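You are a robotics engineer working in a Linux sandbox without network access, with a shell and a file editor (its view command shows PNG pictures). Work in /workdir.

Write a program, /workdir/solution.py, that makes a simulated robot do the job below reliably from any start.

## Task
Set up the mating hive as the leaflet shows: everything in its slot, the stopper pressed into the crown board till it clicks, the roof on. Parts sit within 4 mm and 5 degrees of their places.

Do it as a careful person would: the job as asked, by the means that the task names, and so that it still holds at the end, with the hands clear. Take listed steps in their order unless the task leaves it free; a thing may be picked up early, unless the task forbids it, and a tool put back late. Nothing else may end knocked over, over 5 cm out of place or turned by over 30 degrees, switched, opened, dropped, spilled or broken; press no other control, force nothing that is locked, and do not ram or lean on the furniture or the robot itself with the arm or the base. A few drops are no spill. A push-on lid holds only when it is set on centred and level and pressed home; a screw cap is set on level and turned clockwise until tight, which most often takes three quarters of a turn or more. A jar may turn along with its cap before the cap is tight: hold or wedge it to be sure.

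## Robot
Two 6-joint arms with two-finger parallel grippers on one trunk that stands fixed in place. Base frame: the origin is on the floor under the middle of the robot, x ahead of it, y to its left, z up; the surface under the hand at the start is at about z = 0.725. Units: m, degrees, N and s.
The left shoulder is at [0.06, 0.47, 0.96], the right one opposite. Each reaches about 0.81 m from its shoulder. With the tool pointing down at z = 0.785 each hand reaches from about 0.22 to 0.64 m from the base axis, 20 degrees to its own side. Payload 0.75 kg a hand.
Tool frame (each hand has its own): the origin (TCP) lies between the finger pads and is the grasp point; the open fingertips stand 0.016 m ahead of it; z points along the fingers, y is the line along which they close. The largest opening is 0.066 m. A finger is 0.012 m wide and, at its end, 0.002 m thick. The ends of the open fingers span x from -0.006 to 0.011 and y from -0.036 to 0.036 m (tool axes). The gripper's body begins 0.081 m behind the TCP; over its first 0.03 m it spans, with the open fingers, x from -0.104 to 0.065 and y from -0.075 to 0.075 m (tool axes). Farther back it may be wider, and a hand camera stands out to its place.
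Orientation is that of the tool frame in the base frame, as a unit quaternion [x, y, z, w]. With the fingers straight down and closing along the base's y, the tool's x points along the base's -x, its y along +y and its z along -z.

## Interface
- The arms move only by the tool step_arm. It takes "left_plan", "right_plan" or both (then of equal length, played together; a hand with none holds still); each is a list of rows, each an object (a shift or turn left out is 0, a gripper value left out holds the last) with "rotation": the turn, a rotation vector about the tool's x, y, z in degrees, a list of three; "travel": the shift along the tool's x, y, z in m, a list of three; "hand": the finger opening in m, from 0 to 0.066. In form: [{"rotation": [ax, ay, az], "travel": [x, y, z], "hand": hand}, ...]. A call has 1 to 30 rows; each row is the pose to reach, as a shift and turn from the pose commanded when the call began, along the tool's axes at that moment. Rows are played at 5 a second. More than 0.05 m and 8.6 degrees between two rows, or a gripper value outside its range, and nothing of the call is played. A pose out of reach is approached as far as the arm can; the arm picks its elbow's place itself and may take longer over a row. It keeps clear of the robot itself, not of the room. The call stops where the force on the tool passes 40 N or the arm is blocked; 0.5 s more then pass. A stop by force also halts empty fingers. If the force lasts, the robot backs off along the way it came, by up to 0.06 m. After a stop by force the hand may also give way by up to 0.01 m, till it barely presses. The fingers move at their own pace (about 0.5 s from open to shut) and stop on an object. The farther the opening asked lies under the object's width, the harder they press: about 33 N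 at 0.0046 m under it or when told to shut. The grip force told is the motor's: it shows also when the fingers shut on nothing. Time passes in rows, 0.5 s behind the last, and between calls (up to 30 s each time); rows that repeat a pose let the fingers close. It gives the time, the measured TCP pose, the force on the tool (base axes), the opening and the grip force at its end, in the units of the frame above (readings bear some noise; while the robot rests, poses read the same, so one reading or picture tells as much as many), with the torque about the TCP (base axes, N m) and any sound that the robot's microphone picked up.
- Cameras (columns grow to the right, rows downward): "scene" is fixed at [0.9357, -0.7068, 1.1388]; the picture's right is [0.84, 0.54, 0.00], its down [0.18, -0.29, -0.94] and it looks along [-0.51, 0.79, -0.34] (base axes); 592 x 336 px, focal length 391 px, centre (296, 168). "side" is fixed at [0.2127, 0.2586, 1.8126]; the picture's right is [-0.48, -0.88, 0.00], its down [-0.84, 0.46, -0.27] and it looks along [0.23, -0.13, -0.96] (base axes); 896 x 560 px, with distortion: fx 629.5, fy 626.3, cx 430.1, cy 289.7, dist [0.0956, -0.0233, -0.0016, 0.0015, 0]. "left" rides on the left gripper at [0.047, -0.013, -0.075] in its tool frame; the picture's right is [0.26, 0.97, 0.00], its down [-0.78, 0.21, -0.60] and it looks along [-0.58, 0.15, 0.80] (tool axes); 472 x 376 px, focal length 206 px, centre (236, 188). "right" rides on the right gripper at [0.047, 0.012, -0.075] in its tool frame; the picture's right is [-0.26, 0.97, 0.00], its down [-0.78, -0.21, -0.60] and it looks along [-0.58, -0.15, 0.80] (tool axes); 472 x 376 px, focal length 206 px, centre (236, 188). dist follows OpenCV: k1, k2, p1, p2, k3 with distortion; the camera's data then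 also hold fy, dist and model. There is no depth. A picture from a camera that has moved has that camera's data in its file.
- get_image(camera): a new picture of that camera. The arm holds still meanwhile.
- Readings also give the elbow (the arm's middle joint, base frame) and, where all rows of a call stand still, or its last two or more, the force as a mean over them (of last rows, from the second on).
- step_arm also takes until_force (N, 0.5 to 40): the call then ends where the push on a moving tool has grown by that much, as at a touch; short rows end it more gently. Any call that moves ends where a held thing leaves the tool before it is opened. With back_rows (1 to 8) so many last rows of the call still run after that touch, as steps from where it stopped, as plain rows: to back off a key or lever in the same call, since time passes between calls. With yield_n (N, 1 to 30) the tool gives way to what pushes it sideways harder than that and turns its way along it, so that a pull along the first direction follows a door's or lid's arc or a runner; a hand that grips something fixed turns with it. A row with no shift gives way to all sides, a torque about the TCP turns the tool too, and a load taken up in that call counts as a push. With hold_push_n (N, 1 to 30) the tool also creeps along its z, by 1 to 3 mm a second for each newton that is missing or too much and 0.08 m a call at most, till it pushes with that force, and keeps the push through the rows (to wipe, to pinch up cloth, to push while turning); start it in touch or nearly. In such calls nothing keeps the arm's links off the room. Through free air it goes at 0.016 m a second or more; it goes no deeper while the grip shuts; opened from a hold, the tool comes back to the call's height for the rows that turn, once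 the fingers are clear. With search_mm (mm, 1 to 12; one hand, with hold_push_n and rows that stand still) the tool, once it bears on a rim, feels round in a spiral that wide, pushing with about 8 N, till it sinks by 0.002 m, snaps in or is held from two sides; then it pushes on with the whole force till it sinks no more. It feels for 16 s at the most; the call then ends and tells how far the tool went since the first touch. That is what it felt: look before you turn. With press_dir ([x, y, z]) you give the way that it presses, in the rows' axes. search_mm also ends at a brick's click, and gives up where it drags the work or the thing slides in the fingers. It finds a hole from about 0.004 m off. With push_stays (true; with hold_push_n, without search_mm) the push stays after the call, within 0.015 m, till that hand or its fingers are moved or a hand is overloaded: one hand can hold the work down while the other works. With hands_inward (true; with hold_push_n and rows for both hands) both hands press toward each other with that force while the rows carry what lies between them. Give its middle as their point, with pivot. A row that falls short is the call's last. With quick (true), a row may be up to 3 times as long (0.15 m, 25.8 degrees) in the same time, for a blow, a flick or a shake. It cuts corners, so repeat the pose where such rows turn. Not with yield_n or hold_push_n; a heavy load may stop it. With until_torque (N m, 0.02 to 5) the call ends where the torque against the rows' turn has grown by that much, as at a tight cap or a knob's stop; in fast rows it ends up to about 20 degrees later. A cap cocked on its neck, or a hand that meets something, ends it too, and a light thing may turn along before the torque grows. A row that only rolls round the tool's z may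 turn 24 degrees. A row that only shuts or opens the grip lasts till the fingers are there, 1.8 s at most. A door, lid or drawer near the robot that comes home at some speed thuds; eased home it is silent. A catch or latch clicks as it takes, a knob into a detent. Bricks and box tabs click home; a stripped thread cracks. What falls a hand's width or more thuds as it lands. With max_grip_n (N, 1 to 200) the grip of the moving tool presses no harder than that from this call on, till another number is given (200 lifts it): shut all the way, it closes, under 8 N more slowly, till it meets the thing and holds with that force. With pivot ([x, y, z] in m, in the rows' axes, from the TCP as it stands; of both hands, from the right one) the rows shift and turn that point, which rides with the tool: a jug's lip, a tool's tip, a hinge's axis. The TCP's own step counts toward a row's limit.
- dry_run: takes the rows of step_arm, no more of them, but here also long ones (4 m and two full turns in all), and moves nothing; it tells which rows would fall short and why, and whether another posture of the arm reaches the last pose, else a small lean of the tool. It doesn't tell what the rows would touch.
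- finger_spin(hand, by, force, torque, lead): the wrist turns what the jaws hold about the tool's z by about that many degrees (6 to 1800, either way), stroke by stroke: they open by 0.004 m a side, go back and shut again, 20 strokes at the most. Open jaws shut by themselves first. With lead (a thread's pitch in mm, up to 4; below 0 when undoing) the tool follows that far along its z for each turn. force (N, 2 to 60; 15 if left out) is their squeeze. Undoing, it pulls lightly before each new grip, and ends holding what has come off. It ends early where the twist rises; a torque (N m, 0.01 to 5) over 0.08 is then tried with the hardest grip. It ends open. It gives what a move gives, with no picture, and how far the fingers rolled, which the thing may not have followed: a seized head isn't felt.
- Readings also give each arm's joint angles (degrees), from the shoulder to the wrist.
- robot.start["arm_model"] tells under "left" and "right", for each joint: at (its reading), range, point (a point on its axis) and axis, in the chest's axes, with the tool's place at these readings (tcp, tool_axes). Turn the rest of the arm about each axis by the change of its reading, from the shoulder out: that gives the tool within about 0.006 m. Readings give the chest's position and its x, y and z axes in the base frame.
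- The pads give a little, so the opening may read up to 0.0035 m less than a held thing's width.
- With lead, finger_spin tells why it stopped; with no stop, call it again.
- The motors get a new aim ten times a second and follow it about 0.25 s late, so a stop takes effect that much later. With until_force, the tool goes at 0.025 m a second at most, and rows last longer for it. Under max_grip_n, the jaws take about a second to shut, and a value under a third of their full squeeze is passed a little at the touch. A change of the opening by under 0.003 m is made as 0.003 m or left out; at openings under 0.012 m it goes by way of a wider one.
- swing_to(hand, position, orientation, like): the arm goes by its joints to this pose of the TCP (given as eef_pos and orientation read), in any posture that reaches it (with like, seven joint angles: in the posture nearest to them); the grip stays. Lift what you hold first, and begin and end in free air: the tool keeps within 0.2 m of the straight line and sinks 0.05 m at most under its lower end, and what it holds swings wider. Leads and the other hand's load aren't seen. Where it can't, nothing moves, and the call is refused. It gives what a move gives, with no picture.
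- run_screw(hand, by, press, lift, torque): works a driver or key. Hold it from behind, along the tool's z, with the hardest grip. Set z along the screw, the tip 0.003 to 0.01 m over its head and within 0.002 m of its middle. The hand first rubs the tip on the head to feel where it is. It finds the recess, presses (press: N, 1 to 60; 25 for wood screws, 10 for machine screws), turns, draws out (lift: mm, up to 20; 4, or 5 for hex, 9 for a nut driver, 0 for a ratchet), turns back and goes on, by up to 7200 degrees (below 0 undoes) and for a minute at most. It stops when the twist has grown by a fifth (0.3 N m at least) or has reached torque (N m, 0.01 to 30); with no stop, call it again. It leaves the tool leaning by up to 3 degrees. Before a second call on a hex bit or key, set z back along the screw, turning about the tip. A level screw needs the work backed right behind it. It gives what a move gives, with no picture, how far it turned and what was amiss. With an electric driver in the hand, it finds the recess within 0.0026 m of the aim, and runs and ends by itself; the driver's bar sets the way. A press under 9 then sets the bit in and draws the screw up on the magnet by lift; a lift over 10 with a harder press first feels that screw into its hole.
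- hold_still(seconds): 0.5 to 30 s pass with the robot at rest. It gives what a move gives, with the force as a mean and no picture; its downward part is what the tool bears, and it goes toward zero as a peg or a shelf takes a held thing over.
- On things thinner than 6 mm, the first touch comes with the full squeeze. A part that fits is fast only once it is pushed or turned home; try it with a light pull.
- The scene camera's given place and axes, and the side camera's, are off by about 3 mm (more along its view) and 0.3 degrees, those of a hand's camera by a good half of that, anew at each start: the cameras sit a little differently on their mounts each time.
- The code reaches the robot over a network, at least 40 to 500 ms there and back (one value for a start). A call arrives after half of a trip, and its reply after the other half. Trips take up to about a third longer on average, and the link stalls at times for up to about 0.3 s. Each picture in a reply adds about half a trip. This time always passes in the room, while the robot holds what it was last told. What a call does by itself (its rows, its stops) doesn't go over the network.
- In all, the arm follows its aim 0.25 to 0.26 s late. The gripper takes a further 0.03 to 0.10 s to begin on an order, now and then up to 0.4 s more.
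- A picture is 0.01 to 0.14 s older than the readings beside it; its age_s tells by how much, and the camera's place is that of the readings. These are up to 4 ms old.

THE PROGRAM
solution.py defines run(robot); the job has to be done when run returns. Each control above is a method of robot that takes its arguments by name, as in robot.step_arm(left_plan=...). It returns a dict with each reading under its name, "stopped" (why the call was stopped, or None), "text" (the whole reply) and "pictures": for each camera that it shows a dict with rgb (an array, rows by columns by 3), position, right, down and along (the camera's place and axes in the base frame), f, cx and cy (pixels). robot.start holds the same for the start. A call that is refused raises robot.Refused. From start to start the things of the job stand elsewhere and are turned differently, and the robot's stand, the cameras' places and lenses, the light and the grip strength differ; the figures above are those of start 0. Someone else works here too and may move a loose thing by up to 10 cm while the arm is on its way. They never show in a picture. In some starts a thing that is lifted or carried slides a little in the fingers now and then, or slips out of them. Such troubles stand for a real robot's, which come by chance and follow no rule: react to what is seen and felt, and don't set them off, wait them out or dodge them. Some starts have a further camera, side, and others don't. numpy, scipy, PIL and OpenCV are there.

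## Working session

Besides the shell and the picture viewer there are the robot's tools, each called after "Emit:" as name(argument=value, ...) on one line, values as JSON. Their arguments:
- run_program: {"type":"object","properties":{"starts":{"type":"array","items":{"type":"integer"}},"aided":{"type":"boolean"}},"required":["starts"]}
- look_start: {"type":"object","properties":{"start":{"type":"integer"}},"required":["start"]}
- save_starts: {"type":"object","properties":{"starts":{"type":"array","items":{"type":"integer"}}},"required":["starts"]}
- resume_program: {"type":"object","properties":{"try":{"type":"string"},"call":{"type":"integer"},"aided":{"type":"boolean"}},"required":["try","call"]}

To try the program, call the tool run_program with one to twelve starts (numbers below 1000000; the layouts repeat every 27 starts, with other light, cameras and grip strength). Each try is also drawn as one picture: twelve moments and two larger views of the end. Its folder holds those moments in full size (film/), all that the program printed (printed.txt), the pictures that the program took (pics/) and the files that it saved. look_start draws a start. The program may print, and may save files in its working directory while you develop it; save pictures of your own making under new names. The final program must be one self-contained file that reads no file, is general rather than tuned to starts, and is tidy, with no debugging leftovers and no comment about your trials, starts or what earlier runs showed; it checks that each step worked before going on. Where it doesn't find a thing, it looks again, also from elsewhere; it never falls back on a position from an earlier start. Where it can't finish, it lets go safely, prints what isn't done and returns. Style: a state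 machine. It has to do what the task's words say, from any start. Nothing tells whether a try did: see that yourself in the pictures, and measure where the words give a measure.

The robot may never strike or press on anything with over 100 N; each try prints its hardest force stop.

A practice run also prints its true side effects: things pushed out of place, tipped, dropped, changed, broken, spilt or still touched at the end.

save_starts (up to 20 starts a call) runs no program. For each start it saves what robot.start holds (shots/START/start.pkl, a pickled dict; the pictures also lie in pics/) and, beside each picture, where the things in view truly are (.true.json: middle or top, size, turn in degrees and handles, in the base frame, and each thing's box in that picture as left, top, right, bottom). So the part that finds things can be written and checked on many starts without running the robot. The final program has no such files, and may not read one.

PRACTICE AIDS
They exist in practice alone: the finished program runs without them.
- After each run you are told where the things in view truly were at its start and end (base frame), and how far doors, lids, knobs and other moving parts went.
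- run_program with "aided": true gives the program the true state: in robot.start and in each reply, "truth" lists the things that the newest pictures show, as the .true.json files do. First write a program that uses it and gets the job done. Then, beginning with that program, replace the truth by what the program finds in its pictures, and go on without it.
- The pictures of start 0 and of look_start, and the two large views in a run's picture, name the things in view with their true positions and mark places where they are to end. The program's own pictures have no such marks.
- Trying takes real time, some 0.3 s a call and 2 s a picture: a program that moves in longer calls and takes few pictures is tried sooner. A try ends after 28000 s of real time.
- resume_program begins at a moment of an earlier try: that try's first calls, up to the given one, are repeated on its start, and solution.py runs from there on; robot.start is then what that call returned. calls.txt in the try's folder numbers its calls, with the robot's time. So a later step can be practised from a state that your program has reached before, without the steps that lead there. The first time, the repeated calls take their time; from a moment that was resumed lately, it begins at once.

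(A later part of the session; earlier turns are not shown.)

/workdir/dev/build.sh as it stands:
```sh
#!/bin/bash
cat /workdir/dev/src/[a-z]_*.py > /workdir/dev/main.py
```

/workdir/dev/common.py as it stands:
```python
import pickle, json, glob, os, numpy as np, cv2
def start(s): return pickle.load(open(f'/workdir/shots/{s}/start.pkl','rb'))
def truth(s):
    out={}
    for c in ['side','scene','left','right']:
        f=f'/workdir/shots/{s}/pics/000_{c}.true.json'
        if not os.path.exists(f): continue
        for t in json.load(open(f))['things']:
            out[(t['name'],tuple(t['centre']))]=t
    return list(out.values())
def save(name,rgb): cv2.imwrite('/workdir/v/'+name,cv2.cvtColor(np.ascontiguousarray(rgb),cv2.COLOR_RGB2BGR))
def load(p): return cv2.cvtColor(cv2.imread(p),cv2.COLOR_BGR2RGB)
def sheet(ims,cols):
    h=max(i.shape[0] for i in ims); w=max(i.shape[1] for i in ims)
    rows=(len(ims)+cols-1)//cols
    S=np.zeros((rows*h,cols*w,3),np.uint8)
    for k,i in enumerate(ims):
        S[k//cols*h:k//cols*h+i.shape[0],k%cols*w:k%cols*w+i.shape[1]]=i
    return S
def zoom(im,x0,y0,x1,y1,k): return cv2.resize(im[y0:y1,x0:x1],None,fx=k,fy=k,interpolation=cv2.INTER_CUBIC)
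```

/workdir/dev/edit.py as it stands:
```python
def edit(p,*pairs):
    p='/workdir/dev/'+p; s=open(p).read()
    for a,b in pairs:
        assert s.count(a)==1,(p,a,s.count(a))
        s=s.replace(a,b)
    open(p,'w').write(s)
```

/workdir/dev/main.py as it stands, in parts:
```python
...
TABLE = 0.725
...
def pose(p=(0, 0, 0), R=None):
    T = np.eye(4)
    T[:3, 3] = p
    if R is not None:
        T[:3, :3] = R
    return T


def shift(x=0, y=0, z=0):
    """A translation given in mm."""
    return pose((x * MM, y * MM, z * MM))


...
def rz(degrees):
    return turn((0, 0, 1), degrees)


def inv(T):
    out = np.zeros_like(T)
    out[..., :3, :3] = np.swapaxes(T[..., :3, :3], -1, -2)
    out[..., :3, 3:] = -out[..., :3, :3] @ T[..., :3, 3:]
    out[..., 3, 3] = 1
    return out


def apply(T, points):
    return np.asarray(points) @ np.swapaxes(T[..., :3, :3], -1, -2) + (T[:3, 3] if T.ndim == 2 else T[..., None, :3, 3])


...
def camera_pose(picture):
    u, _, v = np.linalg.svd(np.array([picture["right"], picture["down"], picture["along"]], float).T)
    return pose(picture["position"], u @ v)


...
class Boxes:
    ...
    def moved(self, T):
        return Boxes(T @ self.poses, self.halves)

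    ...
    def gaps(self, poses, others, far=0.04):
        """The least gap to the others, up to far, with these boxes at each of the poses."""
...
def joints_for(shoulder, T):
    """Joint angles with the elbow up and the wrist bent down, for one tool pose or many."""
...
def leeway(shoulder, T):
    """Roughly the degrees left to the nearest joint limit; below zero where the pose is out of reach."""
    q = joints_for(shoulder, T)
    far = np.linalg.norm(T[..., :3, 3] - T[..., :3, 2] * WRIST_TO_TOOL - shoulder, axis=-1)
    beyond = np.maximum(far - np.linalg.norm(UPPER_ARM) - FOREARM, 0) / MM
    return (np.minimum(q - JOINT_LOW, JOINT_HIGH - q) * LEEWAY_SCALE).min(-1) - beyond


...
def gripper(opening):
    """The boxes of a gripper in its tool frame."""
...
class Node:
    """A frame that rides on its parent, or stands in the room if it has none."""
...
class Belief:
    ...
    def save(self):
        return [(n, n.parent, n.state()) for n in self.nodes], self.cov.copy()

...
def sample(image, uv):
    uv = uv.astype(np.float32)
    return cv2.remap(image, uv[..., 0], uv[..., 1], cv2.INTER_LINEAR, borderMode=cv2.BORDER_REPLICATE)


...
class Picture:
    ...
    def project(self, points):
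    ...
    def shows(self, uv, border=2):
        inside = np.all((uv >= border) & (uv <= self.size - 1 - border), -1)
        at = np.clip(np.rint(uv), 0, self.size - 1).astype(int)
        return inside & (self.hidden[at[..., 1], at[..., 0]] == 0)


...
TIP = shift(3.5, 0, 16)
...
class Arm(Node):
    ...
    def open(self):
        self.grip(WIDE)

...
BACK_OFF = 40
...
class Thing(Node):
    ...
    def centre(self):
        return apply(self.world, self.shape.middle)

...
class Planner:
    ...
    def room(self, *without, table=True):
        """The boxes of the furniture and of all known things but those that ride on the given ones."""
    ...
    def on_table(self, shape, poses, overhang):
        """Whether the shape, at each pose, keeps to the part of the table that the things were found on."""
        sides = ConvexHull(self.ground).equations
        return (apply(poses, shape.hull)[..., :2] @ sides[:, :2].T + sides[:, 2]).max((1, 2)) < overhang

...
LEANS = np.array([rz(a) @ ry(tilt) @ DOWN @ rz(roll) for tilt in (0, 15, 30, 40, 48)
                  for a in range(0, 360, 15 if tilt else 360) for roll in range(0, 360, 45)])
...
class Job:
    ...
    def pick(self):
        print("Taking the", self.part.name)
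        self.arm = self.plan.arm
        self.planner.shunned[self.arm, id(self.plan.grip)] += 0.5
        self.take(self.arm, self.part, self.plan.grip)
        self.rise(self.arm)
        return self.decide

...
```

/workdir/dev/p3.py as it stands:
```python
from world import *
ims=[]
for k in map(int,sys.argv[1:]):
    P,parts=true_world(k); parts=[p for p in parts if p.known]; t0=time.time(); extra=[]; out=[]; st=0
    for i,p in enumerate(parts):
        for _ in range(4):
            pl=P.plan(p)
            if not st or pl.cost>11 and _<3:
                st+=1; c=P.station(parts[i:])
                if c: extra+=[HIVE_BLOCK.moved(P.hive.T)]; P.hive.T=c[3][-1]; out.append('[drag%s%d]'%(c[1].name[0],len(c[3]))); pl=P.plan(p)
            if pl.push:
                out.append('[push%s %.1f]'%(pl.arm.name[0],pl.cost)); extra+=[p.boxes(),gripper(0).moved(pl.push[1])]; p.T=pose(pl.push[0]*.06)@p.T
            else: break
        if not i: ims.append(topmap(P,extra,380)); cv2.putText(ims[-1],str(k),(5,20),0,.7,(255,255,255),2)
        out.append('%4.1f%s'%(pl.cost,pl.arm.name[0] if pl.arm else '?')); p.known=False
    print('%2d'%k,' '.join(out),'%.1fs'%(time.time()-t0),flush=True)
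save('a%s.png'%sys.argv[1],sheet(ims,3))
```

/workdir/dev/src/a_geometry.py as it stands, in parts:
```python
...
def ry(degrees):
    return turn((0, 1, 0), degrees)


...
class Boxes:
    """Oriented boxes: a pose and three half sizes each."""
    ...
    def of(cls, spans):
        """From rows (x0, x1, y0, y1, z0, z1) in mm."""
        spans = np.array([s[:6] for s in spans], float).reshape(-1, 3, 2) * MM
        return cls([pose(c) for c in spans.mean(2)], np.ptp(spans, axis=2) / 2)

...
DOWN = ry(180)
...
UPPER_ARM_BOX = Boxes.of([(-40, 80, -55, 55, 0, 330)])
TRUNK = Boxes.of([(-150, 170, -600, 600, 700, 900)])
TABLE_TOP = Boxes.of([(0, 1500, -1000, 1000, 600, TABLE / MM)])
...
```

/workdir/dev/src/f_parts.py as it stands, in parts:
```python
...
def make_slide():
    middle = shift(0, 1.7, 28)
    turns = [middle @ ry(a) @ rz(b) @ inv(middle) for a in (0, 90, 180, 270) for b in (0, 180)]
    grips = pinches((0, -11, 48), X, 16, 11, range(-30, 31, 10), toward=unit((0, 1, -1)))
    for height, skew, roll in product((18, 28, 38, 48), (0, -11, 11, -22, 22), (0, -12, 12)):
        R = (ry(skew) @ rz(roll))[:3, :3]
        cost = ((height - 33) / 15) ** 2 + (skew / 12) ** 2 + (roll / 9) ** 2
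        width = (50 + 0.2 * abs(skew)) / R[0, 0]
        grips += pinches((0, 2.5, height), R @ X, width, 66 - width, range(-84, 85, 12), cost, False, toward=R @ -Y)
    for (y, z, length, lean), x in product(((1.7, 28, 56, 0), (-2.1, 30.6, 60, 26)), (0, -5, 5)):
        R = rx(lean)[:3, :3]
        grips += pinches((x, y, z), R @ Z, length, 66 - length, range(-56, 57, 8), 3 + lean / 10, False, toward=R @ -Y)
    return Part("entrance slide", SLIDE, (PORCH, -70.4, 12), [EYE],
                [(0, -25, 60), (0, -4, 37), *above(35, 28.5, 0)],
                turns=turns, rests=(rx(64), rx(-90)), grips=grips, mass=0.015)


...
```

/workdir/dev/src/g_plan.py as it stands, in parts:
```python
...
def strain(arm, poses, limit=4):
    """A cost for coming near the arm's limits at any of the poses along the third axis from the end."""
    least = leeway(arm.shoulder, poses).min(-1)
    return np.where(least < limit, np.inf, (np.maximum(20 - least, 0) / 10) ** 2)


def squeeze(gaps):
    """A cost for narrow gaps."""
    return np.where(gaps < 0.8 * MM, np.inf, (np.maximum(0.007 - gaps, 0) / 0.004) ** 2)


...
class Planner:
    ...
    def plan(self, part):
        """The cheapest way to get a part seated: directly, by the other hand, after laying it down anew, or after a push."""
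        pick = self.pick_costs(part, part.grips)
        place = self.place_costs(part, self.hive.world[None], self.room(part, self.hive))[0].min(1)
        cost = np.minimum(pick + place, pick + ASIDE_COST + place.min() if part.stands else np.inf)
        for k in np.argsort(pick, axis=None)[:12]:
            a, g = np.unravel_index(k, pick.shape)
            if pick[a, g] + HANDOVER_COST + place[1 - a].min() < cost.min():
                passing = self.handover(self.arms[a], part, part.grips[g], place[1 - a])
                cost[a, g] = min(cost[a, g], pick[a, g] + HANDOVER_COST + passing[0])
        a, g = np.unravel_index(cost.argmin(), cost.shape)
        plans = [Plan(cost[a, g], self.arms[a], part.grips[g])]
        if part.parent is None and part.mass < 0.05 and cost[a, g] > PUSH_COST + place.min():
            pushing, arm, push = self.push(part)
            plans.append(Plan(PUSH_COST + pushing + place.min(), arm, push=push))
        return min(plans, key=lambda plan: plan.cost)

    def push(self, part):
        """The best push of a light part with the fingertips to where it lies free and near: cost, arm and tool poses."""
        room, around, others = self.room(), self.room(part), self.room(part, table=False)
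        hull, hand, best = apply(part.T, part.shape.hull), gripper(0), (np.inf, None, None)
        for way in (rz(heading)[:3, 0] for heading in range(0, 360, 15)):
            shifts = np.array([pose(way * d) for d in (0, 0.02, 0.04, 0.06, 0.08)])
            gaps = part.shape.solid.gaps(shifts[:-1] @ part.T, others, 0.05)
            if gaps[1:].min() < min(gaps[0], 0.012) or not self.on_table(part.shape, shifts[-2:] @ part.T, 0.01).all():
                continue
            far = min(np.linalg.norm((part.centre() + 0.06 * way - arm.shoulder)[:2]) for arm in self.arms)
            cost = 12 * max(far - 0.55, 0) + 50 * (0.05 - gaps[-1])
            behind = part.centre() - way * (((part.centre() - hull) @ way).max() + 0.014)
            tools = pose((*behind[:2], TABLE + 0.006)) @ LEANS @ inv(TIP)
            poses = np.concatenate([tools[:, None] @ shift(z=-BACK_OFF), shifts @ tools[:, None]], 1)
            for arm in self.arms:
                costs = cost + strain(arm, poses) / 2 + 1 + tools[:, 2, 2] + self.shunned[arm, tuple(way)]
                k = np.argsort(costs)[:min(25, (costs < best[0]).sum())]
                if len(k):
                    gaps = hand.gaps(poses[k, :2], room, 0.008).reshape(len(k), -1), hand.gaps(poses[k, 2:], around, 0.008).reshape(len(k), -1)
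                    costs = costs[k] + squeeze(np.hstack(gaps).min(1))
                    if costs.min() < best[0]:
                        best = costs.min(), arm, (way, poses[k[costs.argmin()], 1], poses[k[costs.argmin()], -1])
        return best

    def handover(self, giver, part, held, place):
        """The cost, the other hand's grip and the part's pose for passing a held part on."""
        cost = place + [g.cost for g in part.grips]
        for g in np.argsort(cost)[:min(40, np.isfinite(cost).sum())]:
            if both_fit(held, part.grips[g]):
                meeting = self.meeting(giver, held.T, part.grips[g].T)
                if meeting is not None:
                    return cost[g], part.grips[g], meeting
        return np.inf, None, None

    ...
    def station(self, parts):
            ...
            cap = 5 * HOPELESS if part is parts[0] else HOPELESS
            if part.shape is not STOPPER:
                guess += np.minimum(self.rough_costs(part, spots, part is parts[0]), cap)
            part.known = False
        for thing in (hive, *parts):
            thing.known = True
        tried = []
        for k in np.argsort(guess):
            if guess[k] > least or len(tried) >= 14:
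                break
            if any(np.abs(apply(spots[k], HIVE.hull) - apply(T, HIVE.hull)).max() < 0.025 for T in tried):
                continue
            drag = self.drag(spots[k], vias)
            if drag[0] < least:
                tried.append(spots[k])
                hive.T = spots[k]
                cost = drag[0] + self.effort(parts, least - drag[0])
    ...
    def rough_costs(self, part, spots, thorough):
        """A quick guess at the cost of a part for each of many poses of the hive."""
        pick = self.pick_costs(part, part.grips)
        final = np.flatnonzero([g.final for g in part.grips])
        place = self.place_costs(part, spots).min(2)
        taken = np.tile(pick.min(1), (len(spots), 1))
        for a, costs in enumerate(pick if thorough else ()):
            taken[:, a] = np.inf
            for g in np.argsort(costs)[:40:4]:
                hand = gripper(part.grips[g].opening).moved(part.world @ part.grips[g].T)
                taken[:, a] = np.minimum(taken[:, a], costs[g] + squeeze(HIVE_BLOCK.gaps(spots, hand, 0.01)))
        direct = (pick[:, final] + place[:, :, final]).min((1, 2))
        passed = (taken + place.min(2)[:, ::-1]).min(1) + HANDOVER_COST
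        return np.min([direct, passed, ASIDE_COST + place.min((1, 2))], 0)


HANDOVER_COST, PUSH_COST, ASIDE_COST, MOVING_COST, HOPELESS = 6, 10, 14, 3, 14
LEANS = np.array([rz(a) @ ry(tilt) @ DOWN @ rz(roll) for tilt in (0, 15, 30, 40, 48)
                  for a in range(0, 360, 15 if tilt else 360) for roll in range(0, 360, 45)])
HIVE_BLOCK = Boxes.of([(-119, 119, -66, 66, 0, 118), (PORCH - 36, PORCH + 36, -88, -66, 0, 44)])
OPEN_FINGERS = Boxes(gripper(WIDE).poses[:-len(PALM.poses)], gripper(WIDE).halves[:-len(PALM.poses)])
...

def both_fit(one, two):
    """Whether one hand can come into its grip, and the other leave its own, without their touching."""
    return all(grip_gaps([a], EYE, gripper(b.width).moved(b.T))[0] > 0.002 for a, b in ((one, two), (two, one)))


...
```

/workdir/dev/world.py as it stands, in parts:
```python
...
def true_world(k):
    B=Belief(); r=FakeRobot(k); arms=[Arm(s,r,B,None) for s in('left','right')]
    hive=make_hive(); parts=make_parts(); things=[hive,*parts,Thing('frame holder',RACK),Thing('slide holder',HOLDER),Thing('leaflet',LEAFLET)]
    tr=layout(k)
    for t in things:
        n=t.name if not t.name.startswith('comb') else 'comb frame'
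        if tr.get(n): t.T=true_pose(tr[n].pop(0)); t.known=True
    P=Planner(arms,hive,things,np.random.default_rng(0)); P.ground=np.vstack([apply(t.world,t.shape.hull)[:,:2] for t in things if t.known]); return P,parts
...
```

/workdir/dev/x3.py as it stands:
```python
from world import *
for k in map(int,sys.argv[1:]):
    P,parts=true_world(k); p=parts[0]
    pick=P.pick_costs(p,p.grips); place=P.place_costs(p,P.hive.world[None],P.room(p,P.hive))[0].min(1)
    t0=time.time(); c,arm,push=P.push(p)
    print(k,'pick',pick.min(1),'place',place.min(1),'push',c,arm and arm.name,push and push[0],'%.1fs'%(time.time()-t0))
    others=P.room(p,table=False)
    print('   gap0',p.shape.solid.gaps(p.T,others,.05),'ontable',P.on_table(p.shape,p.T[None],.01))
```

```bash
cd /workdir/dev; cat > x4.py <<'E'
from world import *
P,parts=true_world(int(sys.argv[1])); part=parts[0]; others=P.room(part,table=False); hull=apply(part.T, part.shape.hull)
for h in range(0,360,30):
    way=rz(h)[:3,0]; shifts = np.array([pose(way * d) for d in (0, 0.02, 0.04, 0.06, 0.08)])
    behind = part.centre() - way * (((part.centre() - hull) @ way).max() + 0.014)
    tools = pose((*behind[:2], TABLE + 0.006)) @ LEANS @ inv(TIP)
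    poses = np.concatenate([tools[:, None] @ shift(z=-BACK_OFF), shifts @ tools[:, None]], 1)
    print(h,part.shape.solid.gaps(shifts[:-1] @ part.T, others, 0.05)*1000,P.on_table(part.shape, shifts[-2:] @ part.T, 0.01),behind,[leeway(a.shoulder,poses).min(1).max().round(0) for a in P.arms], gripper(0).gaps(tools,P.room(),.008).max())
E
python3 x4.py 11; python3 x4.py 4
```

```text
0 [50. 50. 50. 50.] [False False] [ 0.58 -0.04  0.73] [np.float64(-71.0), np.float64(-7.0)] 0.005112620416796328
30 [50. 50. 50. 50.] [False False] [ 0.59 -0.06  0.73] [np.float64(-57.0), np.float64(-17.0)] 0.005946619187185795
60 [50. 50. 50. 50.] [False False] [ 0.61 -0.08  0.73] [np.float64(-55.0), np.float64(-10.0)] 0.004650443550551227
90 [50. 50. 50. 50.] [ True  True] [ 0.63 -0.08  0.73] [np.float64(-74.0), np.float64(-0.0)] 0.005112620416800462
120 [50.   50.   50.   41.03] [ True  True] [ 0.65 -0.07  0.73] [np.float64(-85.0), np.float64(9.0)] 0.005999999999989292
150 [50.   50.   45.94 26.45] [ True  True] [ 0.67 -0.06  0.73] [np.float64(-95.0), np.float64(0.0)] 0.005999999999989292
180 [50.   50.   46.66 27.54] [ True  True] [ 0.68 -0.04  0.73] [np.float64(-83.0), np.float64(-26.0)] 0.005999999999989292
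210 [50.   50.   50.   43.99] [ True  True] [ 0.67 -0.01  0.73] [np.float64(-62.0), np.float64(-49.0)] 0.005999999999989292
240 [50.   50.   50.   35.93] [ True  True] [0.66 0.01 0.73] [np.float64(-51.0), np.float64(-50.0)] 0.005999999999989292
270 [50.   50.   43.78 28.74] [ True False] [0.63 0.01 0.73] [np.float64(-66.0), np.float64(-9.0)] 0.005999999999989292
300 [50. 50. 50. 50.] [False False] [0.61 0.   0.73] [np.float64(-79.0), np.float64(6.0)] 0.0054316734415720035
330 [50. 50. 50. 50.] [False False] [ 0.59 -0.01  0.73] [np.float64(-76.0), np.float64(6.0)] 0.0042857142857208284
0 [ -1.09 -11.35 -10.27  -9.42] [ True  True] [ 0.19 -0.27  0.73] [np.float64(-53.0), np.float64(55.0)] -0.0018114882807221916
30 [-1.09 -9.22 -7.29 -5.36] [ True  True] [ 0.19 -0.29  0.73] [np.float64(-60.0), np.float64(49.0)] 0.00024752843433901994
60 [-1.09 -3.88 -5.34  0.33] [ True  True] [ 0.21 -0.31  0.73] [np.float64(-80.0), np.float64(49.0)] 0.002224422667869215
90 [-1.09  0.33  0.33  3.27] [ True  True] [ 0.24 -0.32  0.73] [np.float64(-87.0), np.float64(53.0)] -0.005500000000016414
120 [-1.09  0.33  6.46  7.16] [False False] [ 0.26 -0.31  0.73] [np.float64(-92.0), np.float64(56.0)] -0.006478096032074424
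150 [ -1.09   0.33   2.52 -14.8 ] [False False] [ 0.28 -0.29  0.73] [np.float64(-76.0), np.float64(58.0)] -0.0063873795831995706
180 [ -1.09   0.33  -2.84 -22.84] [False False] [ 0.28 -0.27  0.73] [np.float64(-54.0), np.float64(53.0)] -0.0063873795831995706
210 [ -1.09   0.33   0.83 -14.8 ] [False False] [ 0.28 -0.24  0.73] [np.float64(-53.0), np.float64(49.0)] 0.0012924617990311533
240 [-1.09  0.33  2.14  5.33] [False False] [ 0.26 -0.23  0.73] [np.float64(-67.0), np.float64(50.0)] 0.004906114100534592
270 [ -1.09  -7.79 -11.89 -12.45] [False False] [ 0.24 -0.22  0.73] [np.float64(-77.0), np.float64(52.0)] 0.0041864115855181575
300 [ -1.09 -12.32 -12.45 -12.45] [False False] [ 0.21 -0.23  0.73] [np.float64(-71.0), np.float64(56.0)] -0.00035541690210618636
330 [ -1.09 -12.32 -12.45 -12.45] [ True  True] [ 0.2  -0.25  0.73] [np.float64(-66.0), np.float64(57.0)] -0.004322499166246371
```

```bash
cd /workdir/dev; cat > x5.py <<'E'
from world import *
ims=[]
for k in (4,8):
  s=start(k)
  for cam in ('side','scene'):
    if cam not in s['pictures']: continue
    d=s['pictures'][cam]; p=Picture(d,Node('c',camera_pose(d))); f=1 if cam=='side' else 1.5; im=cv2.resize(d['rgb'],None,fx=f,fy=f); im=(255*(im/255.)**.6).astype(np.uint8)
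    for x in (0,.1,.2):
        for y in np.arange(-.7,.71,.1):
            u=(p.project(np.array([[x,y,TABLE]]))[0]*f).astype(int); cv2.circle(im,tuple(map(int,u)),2,(255,0,0) if x==0 else (0,255,0) if x==.1 else (0,0,255),-1)
    ims.append(im)
save('a.png',sheet(ims,2))
E
python3 x5.py
```

```text
(no output)
```

View /workdir/v/a.png

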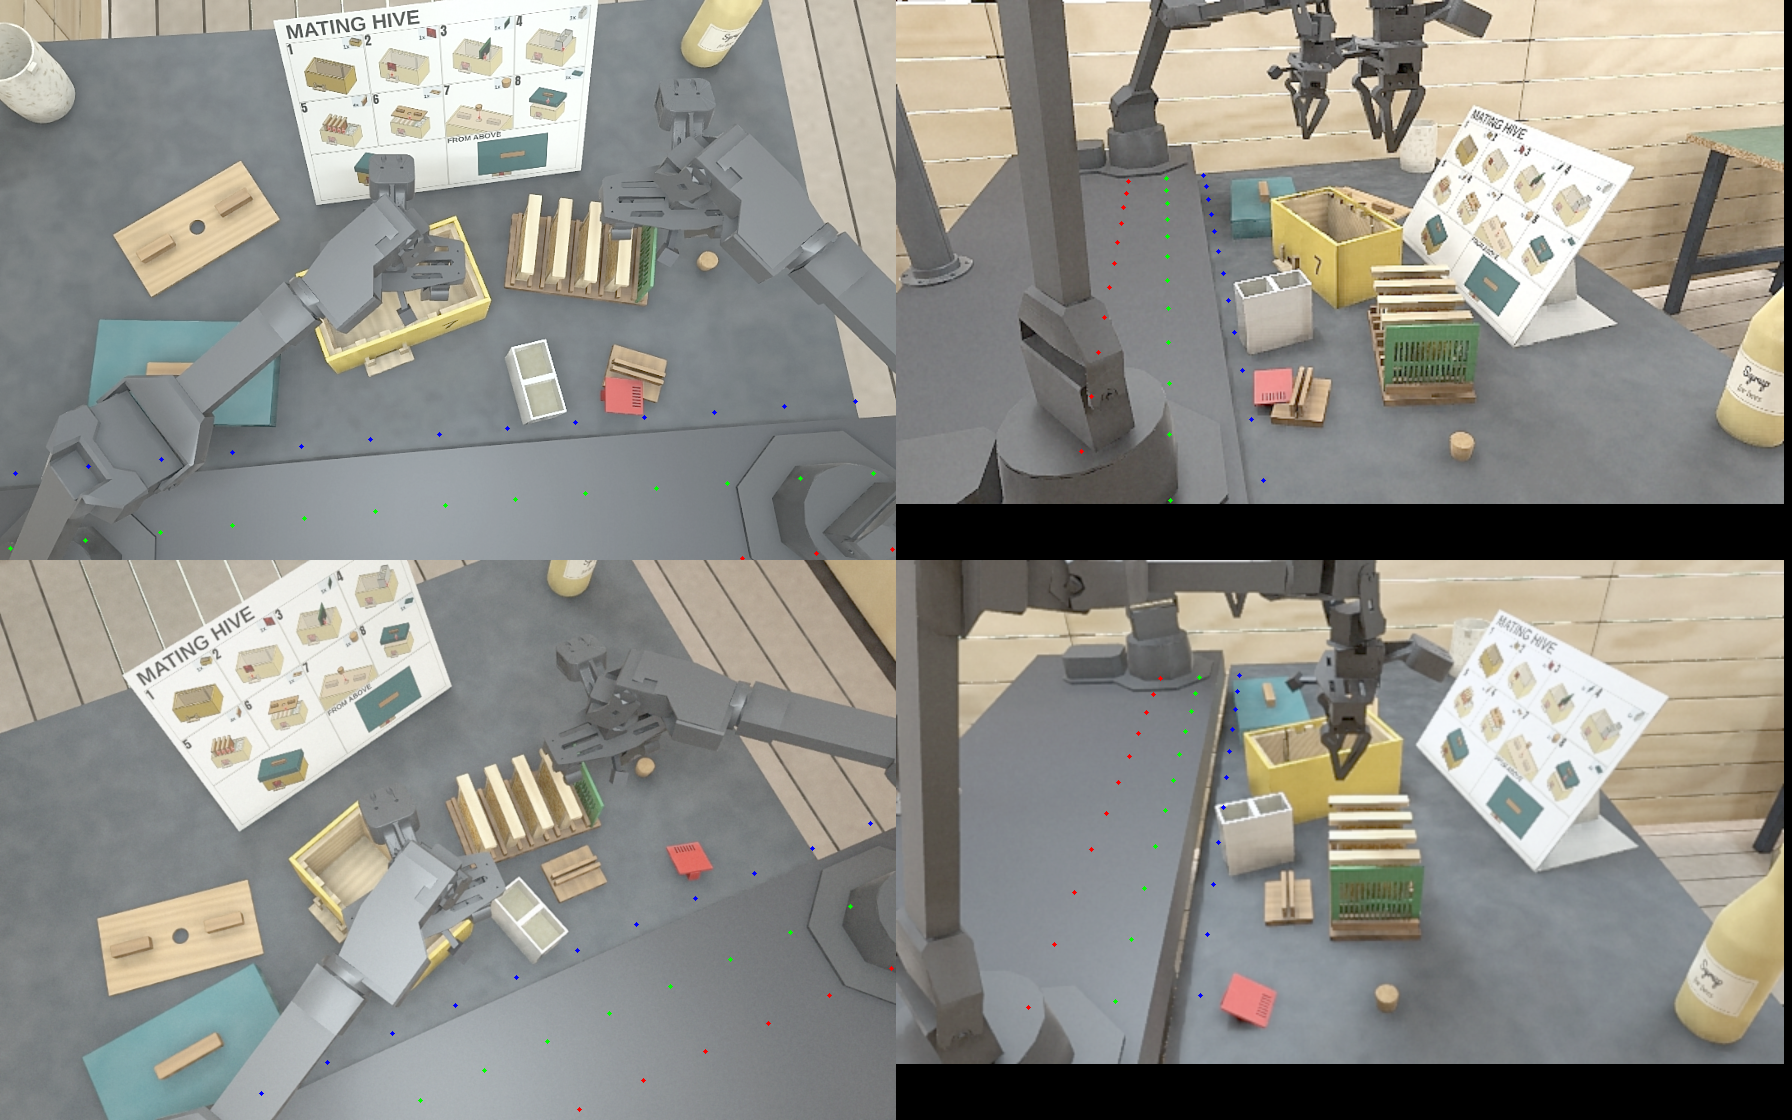

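```bash
cd /workdir/dev; cat > x5.py <<'E'
from world import *
def ray(d,u):
    uv=np.array([[u]],float); K=np.array([[d['f'],0,d['cx']],[0,d.get('fy',d['f']),d['cy']],[0,0,1]])
    n=cv2.undistortPoints(uv,K,np.array(d.get('dist') or [0]*5,float))[0,0]; T=camera_pose(d); return T[:3,3],T[:3,:3]@[*n,1]
for k,sc,sd in ((8,[((1212-896)/1.5,(700-560)/1.5),((1142-896)/1.5,(1050-560)/1.5)],[(300,1088-560),(815,862-560)]),(4,[((1203-896)/1.5,200/1.5),((1232-896)/1.5,420/1.5)],[(240,469),(850,422)])):
    s=start(k)['pictures']
    for z in (.78,.8,.82,.84,.86):
        print(k,z,[ (o+r*(z-o[2])/r[2])[:2].round(3).tolist() for cam,us in (('scene',sc),('side',sd)) for o,r in (ray(s[cam],u) for u in us)])
E
python3 x5.py
```

```text
Traceback (most recent call last):
  File "/workdir/dev/x5.py", line 8, in <module>
    print(k,z,[ (o+r*(z-o[2])/r[2])[:2].round(3).tolist() for cam,us in (('scene',sc),('side',sd)) for o,r in (ray(s[cam],u) for u in us)])
                                                                                                              ^^^^^^^^^^^^^^^^^^^^^^^^^^^
  File "/workdir/dev/x5.py", line 8, in <genexpr>
    print(k,z,[ (o+r*(z-o[2])/r[2])[:2].round(3).tolist() for cam,us in (('scene',sc),('side',sd)) for o,r in (ray(s[cam],u) for u in us)])
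                                                                                                               ~~~^^^^^^^^^^
  File "/workdir/dev/x5.py", line 4, in ray
    n=cv2.undistortPoints(uv,K,np.array(d.get('dist') or [0]*5,float))[0,0]; T=camera_pose(d); return T[:3,3],T[:3,:3]@[*n,1]
                                        ^^^^^^^^^^^^^^^^^^^^^^
ValueError: The truth value of an array with more than one element is ambiguous. Use a.any() or a.all()
```

```bash
cd /workdir/dev; sed -i "s/d.get('dist') or \[0\]\*5/d.get('dist',[0]*5)/" x5.py; python3 x5.py
```

```text
8 0.78 [[0.158, 0.437], [0.159, -0.405], [0.181, 0.341], [0.177, -0.458]]
8 0.8 [[0.164, 0.392], [0.165, -0.419], [0.18, 0.338], [0.176, -0.447]]
8 0.82 [[0.17, 0.347], [0.171, -0.433], [0.179, 0.335], [0.175, -0.435]]
8 0.84 [[0.176, 0.302], [0.178, -0.447], [0.177, 0.332], [0.174, -0.423]]
8 0.86 [[0.183, 0.257], [0.184, -0.46], [0.176, 0.329], [0.172, -0.411]]
4 0.78 [[0.182, 0.36], [0.174, -0.355], [0.175, 0.277], [0.171, -0.555]]
4 0.8 [[0.181, 0.305], [0.173, -0.377], [0.174, 0.272], [0.171, -0.545]]
4 0.82 [[0.18, 0.251], [0.172, -0.4], [0.173, 0.267], [0.17, -0.534]]
4 0.84 [[0.179, 0.197], [0.172, -0.422], [0.173, 0.262], [0.169, -0.523]]
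4 0.86 [[0.178, 0.143], [0.171, -0.444], [0.172, 0.257], [0.169, -0.513]]
```

```bash
cd /workdir/dev; python3 - <<'E'
from edit import edit
import re
s=open('src/g_plan.py').read()
a=s.index('    def push(self, part):'); b=s.index('    def handover(self')
s=s[:a]+'''    def push(self, part):
        """The best push of a light part with the fingertips to where it lies free and near: cost, arm and tool poses."""
        room, around, others = self.room(), self.room(part), self.room(part, table=False)
        hull, centre, hand, best = apply(part.T, part.shape.hull), part.centre(), gripper(0), (np.inf, None, None)
        for heading, length, height in product(range(0, 360, 15), (0.03, 0.06), (0, 0.01)):
            way = rz(heading)[:3, 0]
            shifts = np.array([pose(way * d) for d in np.linspace(0, length, 4)])
            gaps = part.shape.solid.gaps(shifts @ part.T, others, 0.05)
            blocked = gaps[1:].min() < min(gaps[0], 0.012) or hull[:, 2].max() < TABLE + height + 0.003
            if blocked or not self.on_table(part.shape, shifts[-1:] @ part.T, 0.02)[0]:
                continue
            far = min(np.linalg.norm((centre + length * way - arm.shoulder)[:2]) for arm in self.arms)
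            cost = 20 * max(far - 0.55, 0) + 60 * (0.05 - gaps[-1]) + 100 * height + self.shunned[heading]
            rear = centre - way * ((centre - hull) @ way).max()
            tools = pose((*rear[:2], height)) @ LEANS
            before = pose(-0.014 * way) @ tools[:, None]
            poses = np.concatenate([before @ shift(z=-BACK_OFF), before, shifts @ tools[:, None]], 1)
            for arm in self.arms:
                costs = cost + strain(arm, poses) / 2 + 1 + tools[:, 2, 2]
                k = np.argsort(costs)[:min(25, (costs < best[0]).sum())]
                if len(k):
                    gaps = [hand.gaps(some, boxes, 0.008).reshape(len(k), -1) for some, boxes in ((poses[k, :2], room), (poses[k, 2:], around))]
                    costs = costs[k] + squeeze(np.hstack(gaps).min(1) + 0.002 * (np.hstack(gaps).min(1) > 0.002))
                    if costs.min() < best[0]:
                        best = costs.min(), arm, (heading, *poses[k[costs.argmin()], (1, -1)])
        return best

'''+s[b:]
open('src/g_plan.py','w').write(s)
edit('src/g_plan.py',('''LEANS = np.array([rz(a) @ ry(tilt) @ DOWN @ rz(roll) for tilt in (0, 15, 30, 40, 48)
                  for a in range(0, 360, 15 if tilt else 360) for roll in range(0, 360, 45)])
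''','''LEANS = np.array([pose(Z * (TABLE + 0.006)) @ rz(a) @ ry(tilt) @ DOWN @ rz(roll) @ inv(TIP) for tilt in (0, 15, 30, 40, 46, 51)
                  for a in range(0, 360, 15 if tilt else 360) for roll in range(0, 360, 30)])
LEANS = LEANS[gripper(0).gaps(LEANS, TABLE_TOP) > 0.002]
'''))
edit('src/a_geometry.py',("TRUNK = Boxes.of([(-150, 170, -600, 600, 700, 900)])","TRUNK = Boxes.of([(-150, 176, -650, 650, 700, 842), (-30, 150, -560, -380, 842, 930), (-30, 150, 380, 560, 842, 930)])"))
edit('src/f_parts.py',("(-2.1, 30.6, 60, 26)), (0, -5, 5)):","(-2.1, 30.6, 60, 26)), (0, -5, 5, -14, 14)):"),
("3 + lean / 10, False","3 + lean / 10 + abs(x) / 10, False"))
E
sed -i 's/p.T=pose(pl.push\[0\]\*.06)@p.T/p.T=pl.push[2]@inv(pl.push[1])@pose(-.014*rz(pl.push[0])[:3,0])@p.T/' p3.py
./build.sh; python3 x3.py 1 4 5 10 11 13 3 14 0
```

```text
1 pick [ inf 1.77] place [inf inf] push inf None None 0.0s
   gap0 [0.] ontable [ True]
4 pick [ inf 6.68] place [0. 0.] push 3.9501381067447237 right 75 0.2s
   gap0 [-0.] ontable [ True]
5 pick [inf inf] place [ 0. inf] push inf None None 0.3s
   gap0 [0.] ontable [ True]
10 pick [ inf 6.41] place [inf inf] push inf None None 0.6s
   gap0 [0.03] ontable [ True]
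11 pick [inf inf] place [ 0. inf] push inf None None 0.4s
   gap0 [0.05] ontable [ True]
13 pick [ inf 6.27] place [ 0. inf] push 1.1645267930226324 right 270 0.3s
   gap0 [0.] ontable [ True]
3 pick [10.32  0.98] place [ inf 0.25] push inf None None 0.2s
   gap0 [-0.] ontable [ True]
14 pick [inf 0.4] place [0. 0.] push inf None None 0.1s
   gap0 [0.] ontable [ True]
0 pick [ inf 1.83] place [ 0. inf] push 0.9894133623472708 right 180 0.1s
   gap0 [0.04] ontable [ True]
```

```bash
cd /workdir/dev; cat > x4.py <<'E'
from world import *
P,parts=true_world(int(sys.argv[1])); part=parts[0]; others=P.room(part,table=False); hull=apply(part.T, part.shape.hull); centre=part.centre()
print(len(LEANS),np.unique(np.degrees(np.arccos(-LEANS[:,2,2])).round(),return_counts=True),centre)
for h in range(60,300,15):
    way=rz(h)[:3,0]; shifts = np.array([pose(way * d) for d in np.linspace(0,.03,4)])
    rear = centre - way * ((centre - hull) @ way).max()
    tools = pose((*rear[:2], 0)) @ LEANS
    before = pose(-0.014 * way) @ tools[:, None]
    poses = np.concatenate([before @ shift(z=-BACK_OFF), before, shifts @ tools[:, None]], 1)
    L=leeway(P.arms[1].shoulder,poses); k=L.min(1).argmax()
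    print(h,part.shape.solid.gaps(shifts @ part.T, others, 0.05)*1000,P.on_table(part.shape, shifts[-1:] @ part.T, 0.02),rear,L[k].round(0),joints_for(P.arms[1].shoulder,poses[k,1]).round(0), gripper(0).gaps(poses[k,:2],P.room(),.008)*1000,gripper(0).gaps(poses[k,2:],P.room(part),.008)*1000)
E
python3 x4.py 11; python3 x4.py 5
```

```text
1111 (array([ 0., 15., 30., 40., 46., 51.]), array([ 12, 288, 288, 236, 161, 126])) [ 0.63 -0.04  0.73]
60 [50. 50. 50. 50.] [ True] [ 0.61 -0.06  0.73] [11. 14. 18. 21. 19. 11.] [ 33.  59.  66.  25.  17. 147.] [-46.2  -41.26] [-37.63 -35.05 -27.67 -19.58]
75 [50. 50. 50. 50.] [ True] [ 0.62 -0.07  0.73] [14. 17. 20. 22. 17. 11.] [ 32.  60.  63.  25.  19. 146.] [-49.11 -52.66] [-45.66 -38.78 -29.44 -20.11]
90 [50. 50. 50. 50.] [ True] [ 0.63 -0.07  0.73] [13. 13. 15. 17. 15.  9.] [  36.   62.   60.  -11.   19. -165.] [-21.92 -23.49] [-16.02  -6.07 -13.71 -16.25]
105 [50. 50. 50. 50.] [ True] [ 0.64 -0.06  0.73] [ 9. 13. 14. 14. 15. 13.] [ 31.  64.  57.  36.  17. -15.] [-28.98 -30.52] [-18.94 -13.54  -4.83   1.52]
120 [50. 50. 50. 50.] [ True] [ 0.64 -0.06  0.73] [12. 16. 15. 15. 14. 14.] [ 31.  66.  52.  32.  19. -11.] [-29.09 -30.27] [-19.56 -11.9   -7.02   1.52]
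135 [50. 50. 50. 50.] [ True] [ 0.65 -0.06  0.73] [ 8.  8. 10. 12. 13. 14.] [ 34.  69.  47. -10.  19.  13.] [-16.46 -11.16] [ -1.13   0.82  -8.84 -18.5 ]
150 [50. 50. 50. 50.] [ True] [ 0.66 -0.05  0.73] [ 9. -0.  6.  8.  6.  4.] [ 30.  72.  45.  41.  17. 162.] [-32.91 -37.33] [-30.83 -26.19 -21.55 -17.74]
165 [50. 50. 50. 50.] [ True] [ 0.67 -0.05  0.73] [-5. -8. -2. -6.  4.  3.] [ 35.  74.  39. -15.  16. 167.] [-51.57 -38.93] [-33.91 -30.33 -26.74 -23.16]
180 [50. 50. 50. 50.] [ True] [ 0.67 -0.04  0.73] [ -6. -18.  -5.  -6.   5.   3.] [ 36.  78.  32. -15.  20. 168.] [-37.94 -25.3 ] [-23.83 -22.79 -21.74 -20.7 ]
195 [50. 50. 50. 50.] [ True] [ 0.66 -0.03  0.73] [ -0. -21.  -6.  -2.   5.   3.] [ 38.  79.  30. -16.  21. 170.] [-25.47 -17.74] [-17.74 -17.74 -18.15 -19.71]
210 [50. 50. 50. 50.] [ True] [ 0.66 -0.02  0.73] [  0. -32. -10.  -3.   6.   3.] [ 39.  82.  23. -16.  25. 170.] [-13.24 -17.74] [-17.74 -17.74 -17.74 -19.45]
225 [50. 50. 50. 50.] [ True] [ 0.66 -0.01  0.73] [ -2. -50. -14.  -5.   5.   4.] [  36.   88.   11.   14.   31. -167.] [-25.57 -17.74] [-20.1  -24.79 -25.57 -25.57]
240 [50. 50. 50. 50.] [ True] [ 0.65 -0.    0.73] [ -6. -37. -12.  -8.   3.   4.] [  37.   84.   20.   13.   27. -167.] [-39.27 -25.85] [-29.   -31.25 -30.47 -27.88]
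255 [50. 50. 50. 50.] [ True] [0.64 0.   0.73] [ -5. -19.  -5.  -6.   6.   4.] [  38.   78.   32.   15.   20. -168.] [-51.37 -39.56] [-39.07 -38.72 -34.37 -29.37]
270 [50. 50. 50. 50.] [ True] [ 0.63 -0.    0.73] [ 1. -5.  3.  5.  4.  2.] [  39.   73.   41.   17.   15. -140.] [-64.25 -61.02] [-56.93 -54.   -51.08 -48.16]
285 [50. 50. 50. 50.] [ True] [ 0.62 -0.01  0.73] [7. 3. 9. 7. 5. 3.] [ 43.  70.  46. -39.  17.  46.] [-44.82 -55.86] [-50.16 -40.5  -30.84 -21.18]
1111 (array([ 0., 15., 30., 40., 46., 51.]), array([ 12, 288, 288, 236, 161, 126])) [ 0.61 -0.02  0.73]
60 [ 2.78  7.78 12.78 17.78] [ True] [ 0.6  -0.05  0.73] [24. 22. 22. 22. 22. 17.] [ 30.  59.  73.  87.  23. 134.] [-36.55 -55.86] [-53.34 -49.16 -43.41 -37.51]
75 [ 2.78  5.37  7.96 10.55] [ True] [ 0.6  -0.06  0.73] [25. 24. 23. 23. 22. 18.] [ 29.  60.  71.  83.  24. 137.] [-33.   -45.27] [-52.34 -47.59 -44.26 -37.7 ]
90 [2.78 2.78 2.78 2.78] [ True] [ 0.61 -0.06  0.73] [27. 25. 24. 23. 20. 16.] [ 28.  62.  66.  78.  25. 142.] [-37.14 -44.81] [-54.01 -47.96 -45.44 -38.22]
105 [ 2.78  0.2  -2.39 -4.98] [ True] [ 0.62 -0.06  0.73] [17. 21. 22. 21. 18. 15.] [ 33.  63.  57.  22.  22. 150.] [-28.2  -47.42] [-38.98 -48.64 -52.8  -51.94]
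120 [  2.78  -2.22  -7.22 -12.22] [ True] [ 0.63 -0.05  0.73] [21. 17. 16. 15. 15. 14.] [ 33.  66.  51.  18.  25. 154.] [-32.73 -47.43] [-47.02 -50.23 -51.94 -50.71]
135 [  2.78  -4.29 -11.36 -18.43] [ True] [ 0.64 -0.05  0.73] [12. 12. 14. 14. 13. 12.] [32. 68. 50. 29. 20. 53.] [-34.07 -49.18] [-49.18 -49.18 -49.18 -47.27]
150 [  2.78  -5.88 -14.54 -23.2 ] [ True] [ 0.65 -0.04  0.73] [ 9.  4.  8. 11. 13. 13.] [  36.   70.   45.  -14.   20. -162.] [-39.49 -35.04] [-40.16 -45.16 -50.16 -55.16]
165 [  2.78  -6.87 -16.53 -26.19] [ True] [ 0.65 -0.03  0.73] [ 1. -3. -2.  5.  4.  4.] [ 37.  72.  43. -22.  15. 176.] [-49.18 -51.41] [-45.36 -47.38 -51.61 -55.85]
180 [  2.78  -7.22 -17.22 -27.22] [ True] [ 0.65 -0.02  0.73] [  4. -12.  -4.   6.   5.   4.] [ 38.  75.  37. -21.  18. 175.] [-53.89 -48.61] [-51.5  -51.5  -51.5  -55.09]
195 [  2.78  -6.87 -16.53 -26.19] [ True] [ 0.65 -0.02  0.73] [  6. -15.  -1.   7.   5.   4.] [ 39.  77.  34. -22.  20. 177.] [-48.53 -59.84] [-57.33 -55.55 -53.76 -57.44]
210 [  2.78  -5.88 -14.54 -23.2 ] [ True] [ 0.64 -0.01  0.73] [  4. -11.  -4.   4.   1.  -2.] [  37.   75.   37.   21.   18. -176.] [-40.53 -45.29] [-37.7  -45.5  -55.46 -59.49]
225 [  2.78  -4.29 -11.36 -18.43] [ True] [ 0.63 -0.    0.73] [  3. -15.  -7.   0.   2.  -1.] [  38.   76.   35.   18.   19. -171.] [-45.01 -49.1 ] [-45.41 -43.32 -52.72 -58.74]
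240 [  2.78  -2.22  -7.22 -12.22] [ True] [0.63 0.   0.73] [ -5. -15.  -2.  -5.   2.  -0.] [  39.   76.   35.   15.   19. -168.] [-49.04 -55.31] [-47.92 -44.08 -51.31 -57.09]
255 [ 2.78  0.2  -2.39 -4.98] [ True] [0.62 0.01 0.73] [-7. -9. -0. -6.  1. -0.] [  40.   74.   39.   14.   16. -167.] [-51.36 -60.79] [-50.83 -47.17 -52.93 -57.55]
270 [2.78 2.78 2.78 2.78] [ True] [0.61 0.01 0.73] [-1. -1.  6.  3.  2.  1.] [ 41.  72.  43.  13.  14. -45.] [-40.44 -49.98] [-53.95 -47.22 -47.97 -49.78]
285 [ 2.78  5.37  7.96 10.55] [ True] [0.61 0.01 0.73] [ 7.  5. 10. 12. 11. 10.] [ 41.  70.  46.   8.  19. 170.] [-45.98 -66.33] [-52.81 -47.63 -52.63 -57.63]
```

```bash
cd /workdir/dev; sed -i 's/^    pick=P.pick_costs/    P.hive.known=False; pick=P.pick_costs/' x3.py; python3 x3.py 1 5 10 11 13 3 14 0 9 21
```

```text
1 pick [ inf 1.77] place [inf inf] push inf None None 0.0s
   gap0 [0.] ontable [ True]
5 pick [7.53  inf] place [ 0. inf] push 4.28136324518832 right 315 0.4s
   gap0 [0.05] ontable [ True]
10 pick [6.34 4.43] place [inf inf] push 5.028563486469176 right 315 0.5s
   gap0 [0.03] ontable [ True]
11 pick [ inf 3.58] place [ 0. inf] push 5.123625140235936 right 300 0.4s
   gap0 [0.05] ontable [ True]
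13 pick [ inf 6.27] place [ 0. inf] push 1.1645267930226324 right 270 0.2s
   gap0 [0.] ontable [ True]
3 pick [10.32  0.98] place [ inf 0.25] push inf None None 0.2s
   gap0 [-0.] ontable [ True]
14 pick [inf 0.4] place [0. 0.] push inf None None 0.1s
   gap0 [0.] ontable [ True]
0 pick [ inf 1.83] place [ 0. inf] push 0.9894133623472708 right 180 0.1s
   gap0 [0.04] ontable [ True]
9 pick [0.18 1.49] place [ 0. inf] push 0.0 left 0 0.3s
   gap0 [0.05] ontable [ True]
21 pick [2.31 2.24] place [inf inf] push 0.16586235131518529 left 105 0.5s
   gap0 [0.04] ontable [ True]
```

```bash
cd /workdir/dev; python3 - <<'E'
from edit import edit
edit('src/g_plan.py',
('''        return np.min([direct, passed, ASIDE_COST + place.min((1, 2))], 0)
''','''        detour = taken.min(1) + ASIDE_COST if part.stands else np.inf
        pushing, _, push = self.push(part) if thorough and is_pushable(part) and pick.min() > 2 else (None, None, None)
        if push:
            hand = gripper(0).moved(push[1]) + gripper(0).moved(push[2]) + part.shape.solid.moved(push[2] @ inv(push[1]) @ part.T)
            detour = np.minimum(detour, PUSH_COST + pushing + squeeze(HIVE_BLOCK.gaps(spots, hand, 0.01)))
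        return np.min([direct, passed, detour + place.min((1, 2))], 0)
'''),
("        if part.parent is None and part.mass < 0.05 and cost[a, g]","        if is_pushable(part) and cost[a, g]"),
('''def both_fit(one, two):''','''def is_pushable(part):
    """Whether a part lies low on the table, so that a push won't tip it over."""
    return part.parent is None and apply(part.T, part.shape.hull)[:, 2].max() < TABLE + 0.065 and part.mass < 0.05


def both_fit(one, two):'''),
("len(tried) >= 14:","len(tried) >= (14 if least < 5 * HOPELESS else 40):"))
E
./build.sh; (python3 p3.py 2 4 5 12 > /tmp/p3a.txt 2>&1 &); python3 p3.py 1 11 10 13 0 21 3 14 > /tmp/p3b.txt 2>&1; sleep 30; cat /tmp/p3a.txt /tmp/p3b.txt
```

```text
 2 [pushr 11.0] [pushl 11.3] [pushr 10.8] [pushl 11.3] 11.3l [dragl9]  5.5r  0.2l  1.7l  5.4r [dragl28]  0.1r  1.1r  0.0l  0.1r  0.1l 90.7s
 4 [dragl38] [pushr 14.0] [pushr 13.7] [pushr 12.7] 14.1r  0.0r  0.0r  0.0r  0.0r  0.1r  1.3r  0.0l  0.0r  0.0l 88.7s
 5 [dragl22]  infl  0.4r 14.0r  0.5r  0.5r  0.3r  1.5r  0.0l  0.4r  0.0l 24.9s
12 [dragl14] 14.8r  0.4r [dragl64]  1.7r  0.5r  0.2r  0.6r  3.1r  0.0l  0.1r  0.1l 36.9s
 1 [dragr8]  infl  0.4r  1.8l  0.2r  0.5r  0.2r  1.3r  0.0l  0.1r  0.4l 5.8s
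11 [dragl10] [pushr 15.4] [dragr9] 19.8r  0.0r  0.0r  0.0r  0.0r  0.1r  2.2r  0.0l  0.4r  0.2l 27.4s
10 [dragl9] [pushr 15.3] [dragl39] 21.4r [dragl18]  0.0r  0.2r  0.0r  0.0r  0.0r  1.0r  0.0l  0.1r  0.0l 34.2s
13 [dragl34] [pushr 11.2] [pushr 10.0] [pushr 10.0] [pushr 10.0] 10.0r  0.0r  0.2r  0.0r  0.0r  0.0r  1.0r  0.0l  0.1r  0.0l 26.7s
 0 [dragl28] [pushr 11.0] [pushr 10.8] [pushr 10.9] [pushr 10.8] 10.8r  1.6r  0.2l  2.4r  1.1r  1.0r  2.4r  0.0l  0.5r  0.0l 25.5s
21 [dragl41] [pushr 10.7] [dragl5] [pushr 11.1] [pushr 10.3] 16.5r  0.0r  0.9r  0.1r  0.1r  0.1r  1.5r  0.0l  0.1r  0.0l 78.5s
 3 [dragl10] 15.8r  0.5r  0.1l  0.6r  0.4r  0.4r  2.1r  0.0l  0.4r  0.0l 30.2s
14 [dragr13] 15.6r  0.0r  0.0r  0.1r  0.1r  0.2r  1.5r  1.0l  0.1r  0.0l 29.7s
```

```bash
cd /workdir/dev; sed -i 's/(-30, 150, -560, -380, 842, 930), (-30, 150, 380, 560, 842, 930)/(-30, 150, -560, -380, 842, 890), (-30, 150, 380, 560, 842, 890)/' src/a_geometry.py; ./build.sh; (python3 p3.py 2 4 5 12 16 > /tmp/p3a.txt 2>&1 &); python3 p3.py 1 11 10 13 0 21 3 14 9 > /tmp/p3b.txt 2>&1; sleep 40; cat /tmp/p3a.txt /tmp/p3b.txt
```

```text
 2  6.8r  infl  0.2l  1.7l [dragl31]  0.3r  0.1r  1.3r  0.0l  0.1r  0.1l 76.5s
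 4 [dragl38] [pushr 14.0]  9.3r  0.0r  0.0r  0.0r  0.0r  0.1r  1.3r  0.0l  0.0r  0.0l 13.7s
 5 [dragl22]  infl  0.4r 14.0r  0.5r  0.5r  0.3r  1.5r  0.0l  0.4r  0.0l 20.5s
12 [dragl18]  6.9r  0.4r [dragl53]  1.7r  0.5r  0.2r  0.6r  3.1r  0.0l  0.1r  0.1l 14.8s
 1 [dragr8]  infl  0.4r  1.8l  0.2r  0.5r  0.2r  1.3r  0.0l  0.1r  0.4l 6.9s
11 [dragl10] 13.7r  0.0r  0.0r  1.0r  0.1r [dragr37]  0.1r  1.0r  0.0l  0.1r  0.0l 27.0s
10 [dragl32] 11.2r  0.2r  1.0l  0.4r  0.5r  0.7r  4.2r  0.0l  0.4r  0.0l 15.2s
13 [dragl34] [pushr 11.2] [pushr 10.0] [pushr 10.0] [pushr 10.0] 10.0r  0.0r  0.2r  0.0r  0.0r  0.0r  1.0r  0.0l  0.1r  0.0l 16.1s
 0 [dragl28]  7.8r  1.6r  0.2l  2.4r  1.1r  1.0r  2.4r  0.0l  0.5r  0.0l 4.6s
21 [dragl30]  8.3r  0.0r  0.2r  0.1r  0.1r  0.0r  1.0r  0.0l  0.0r  0.0l 8.2s
 3 [dragl13]  7.0r  0.5r  0.2l  0.6r  0.4r  0.6r  2.8r  0.0l  0.4r  0.0l 6.8s
14 [dragr13]  7.7r  0.0r  0.0r  0.1r  0.1r  0.2r  1.5r  1.0l  0.1r  0.0l 5.2s
 9 [dragl16]  9.1r  4.3r  2.1l  2.5r  2.3r  3.3r [dragl16]  1.0r  0.0l  0.1r  0.0l 16.4s
```

```bash
cd /workdir/dev; cat > x5.py <<'E'
from world import *
ims=[]
for k in range(27):
  for kk in (k,k+27):
    if kk>39: continue
    s=start(kk)
    if 'side' not in s['pictures']: continue
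    d=s['pictures']['side']; p=Picture(d,Node('c',camera_pose(d)))
    x,y=np.meshgrid(np.linspace(.8,.1,175),np.linspace(.65,-.65,325),indexing='ij')
    uv=p.project(np.stack([x,y,0*x+TABLE],-1)); im=sample(d['rgb'],uv); im[~p.shows(uv)]=0; im=(255*(im/255.)**.7).astype(np.uint8)
    P,_=true_world(k); h=P.ground[ConvexHull(P.ground).vertices]
    cv2.polylines(im,[np.c_[(.65-h[:,1])*250,(.8-h[:,0])*250].astype(np.int32)],True,(255,0,255),1)
    cv2.putText(im,str(kk),(3,16),0,.6,(255,255,0),2); ims.append(im); break
save('a.png',sheet(ims,5))
E
python3 x5.py
```

```text
(no output)
```

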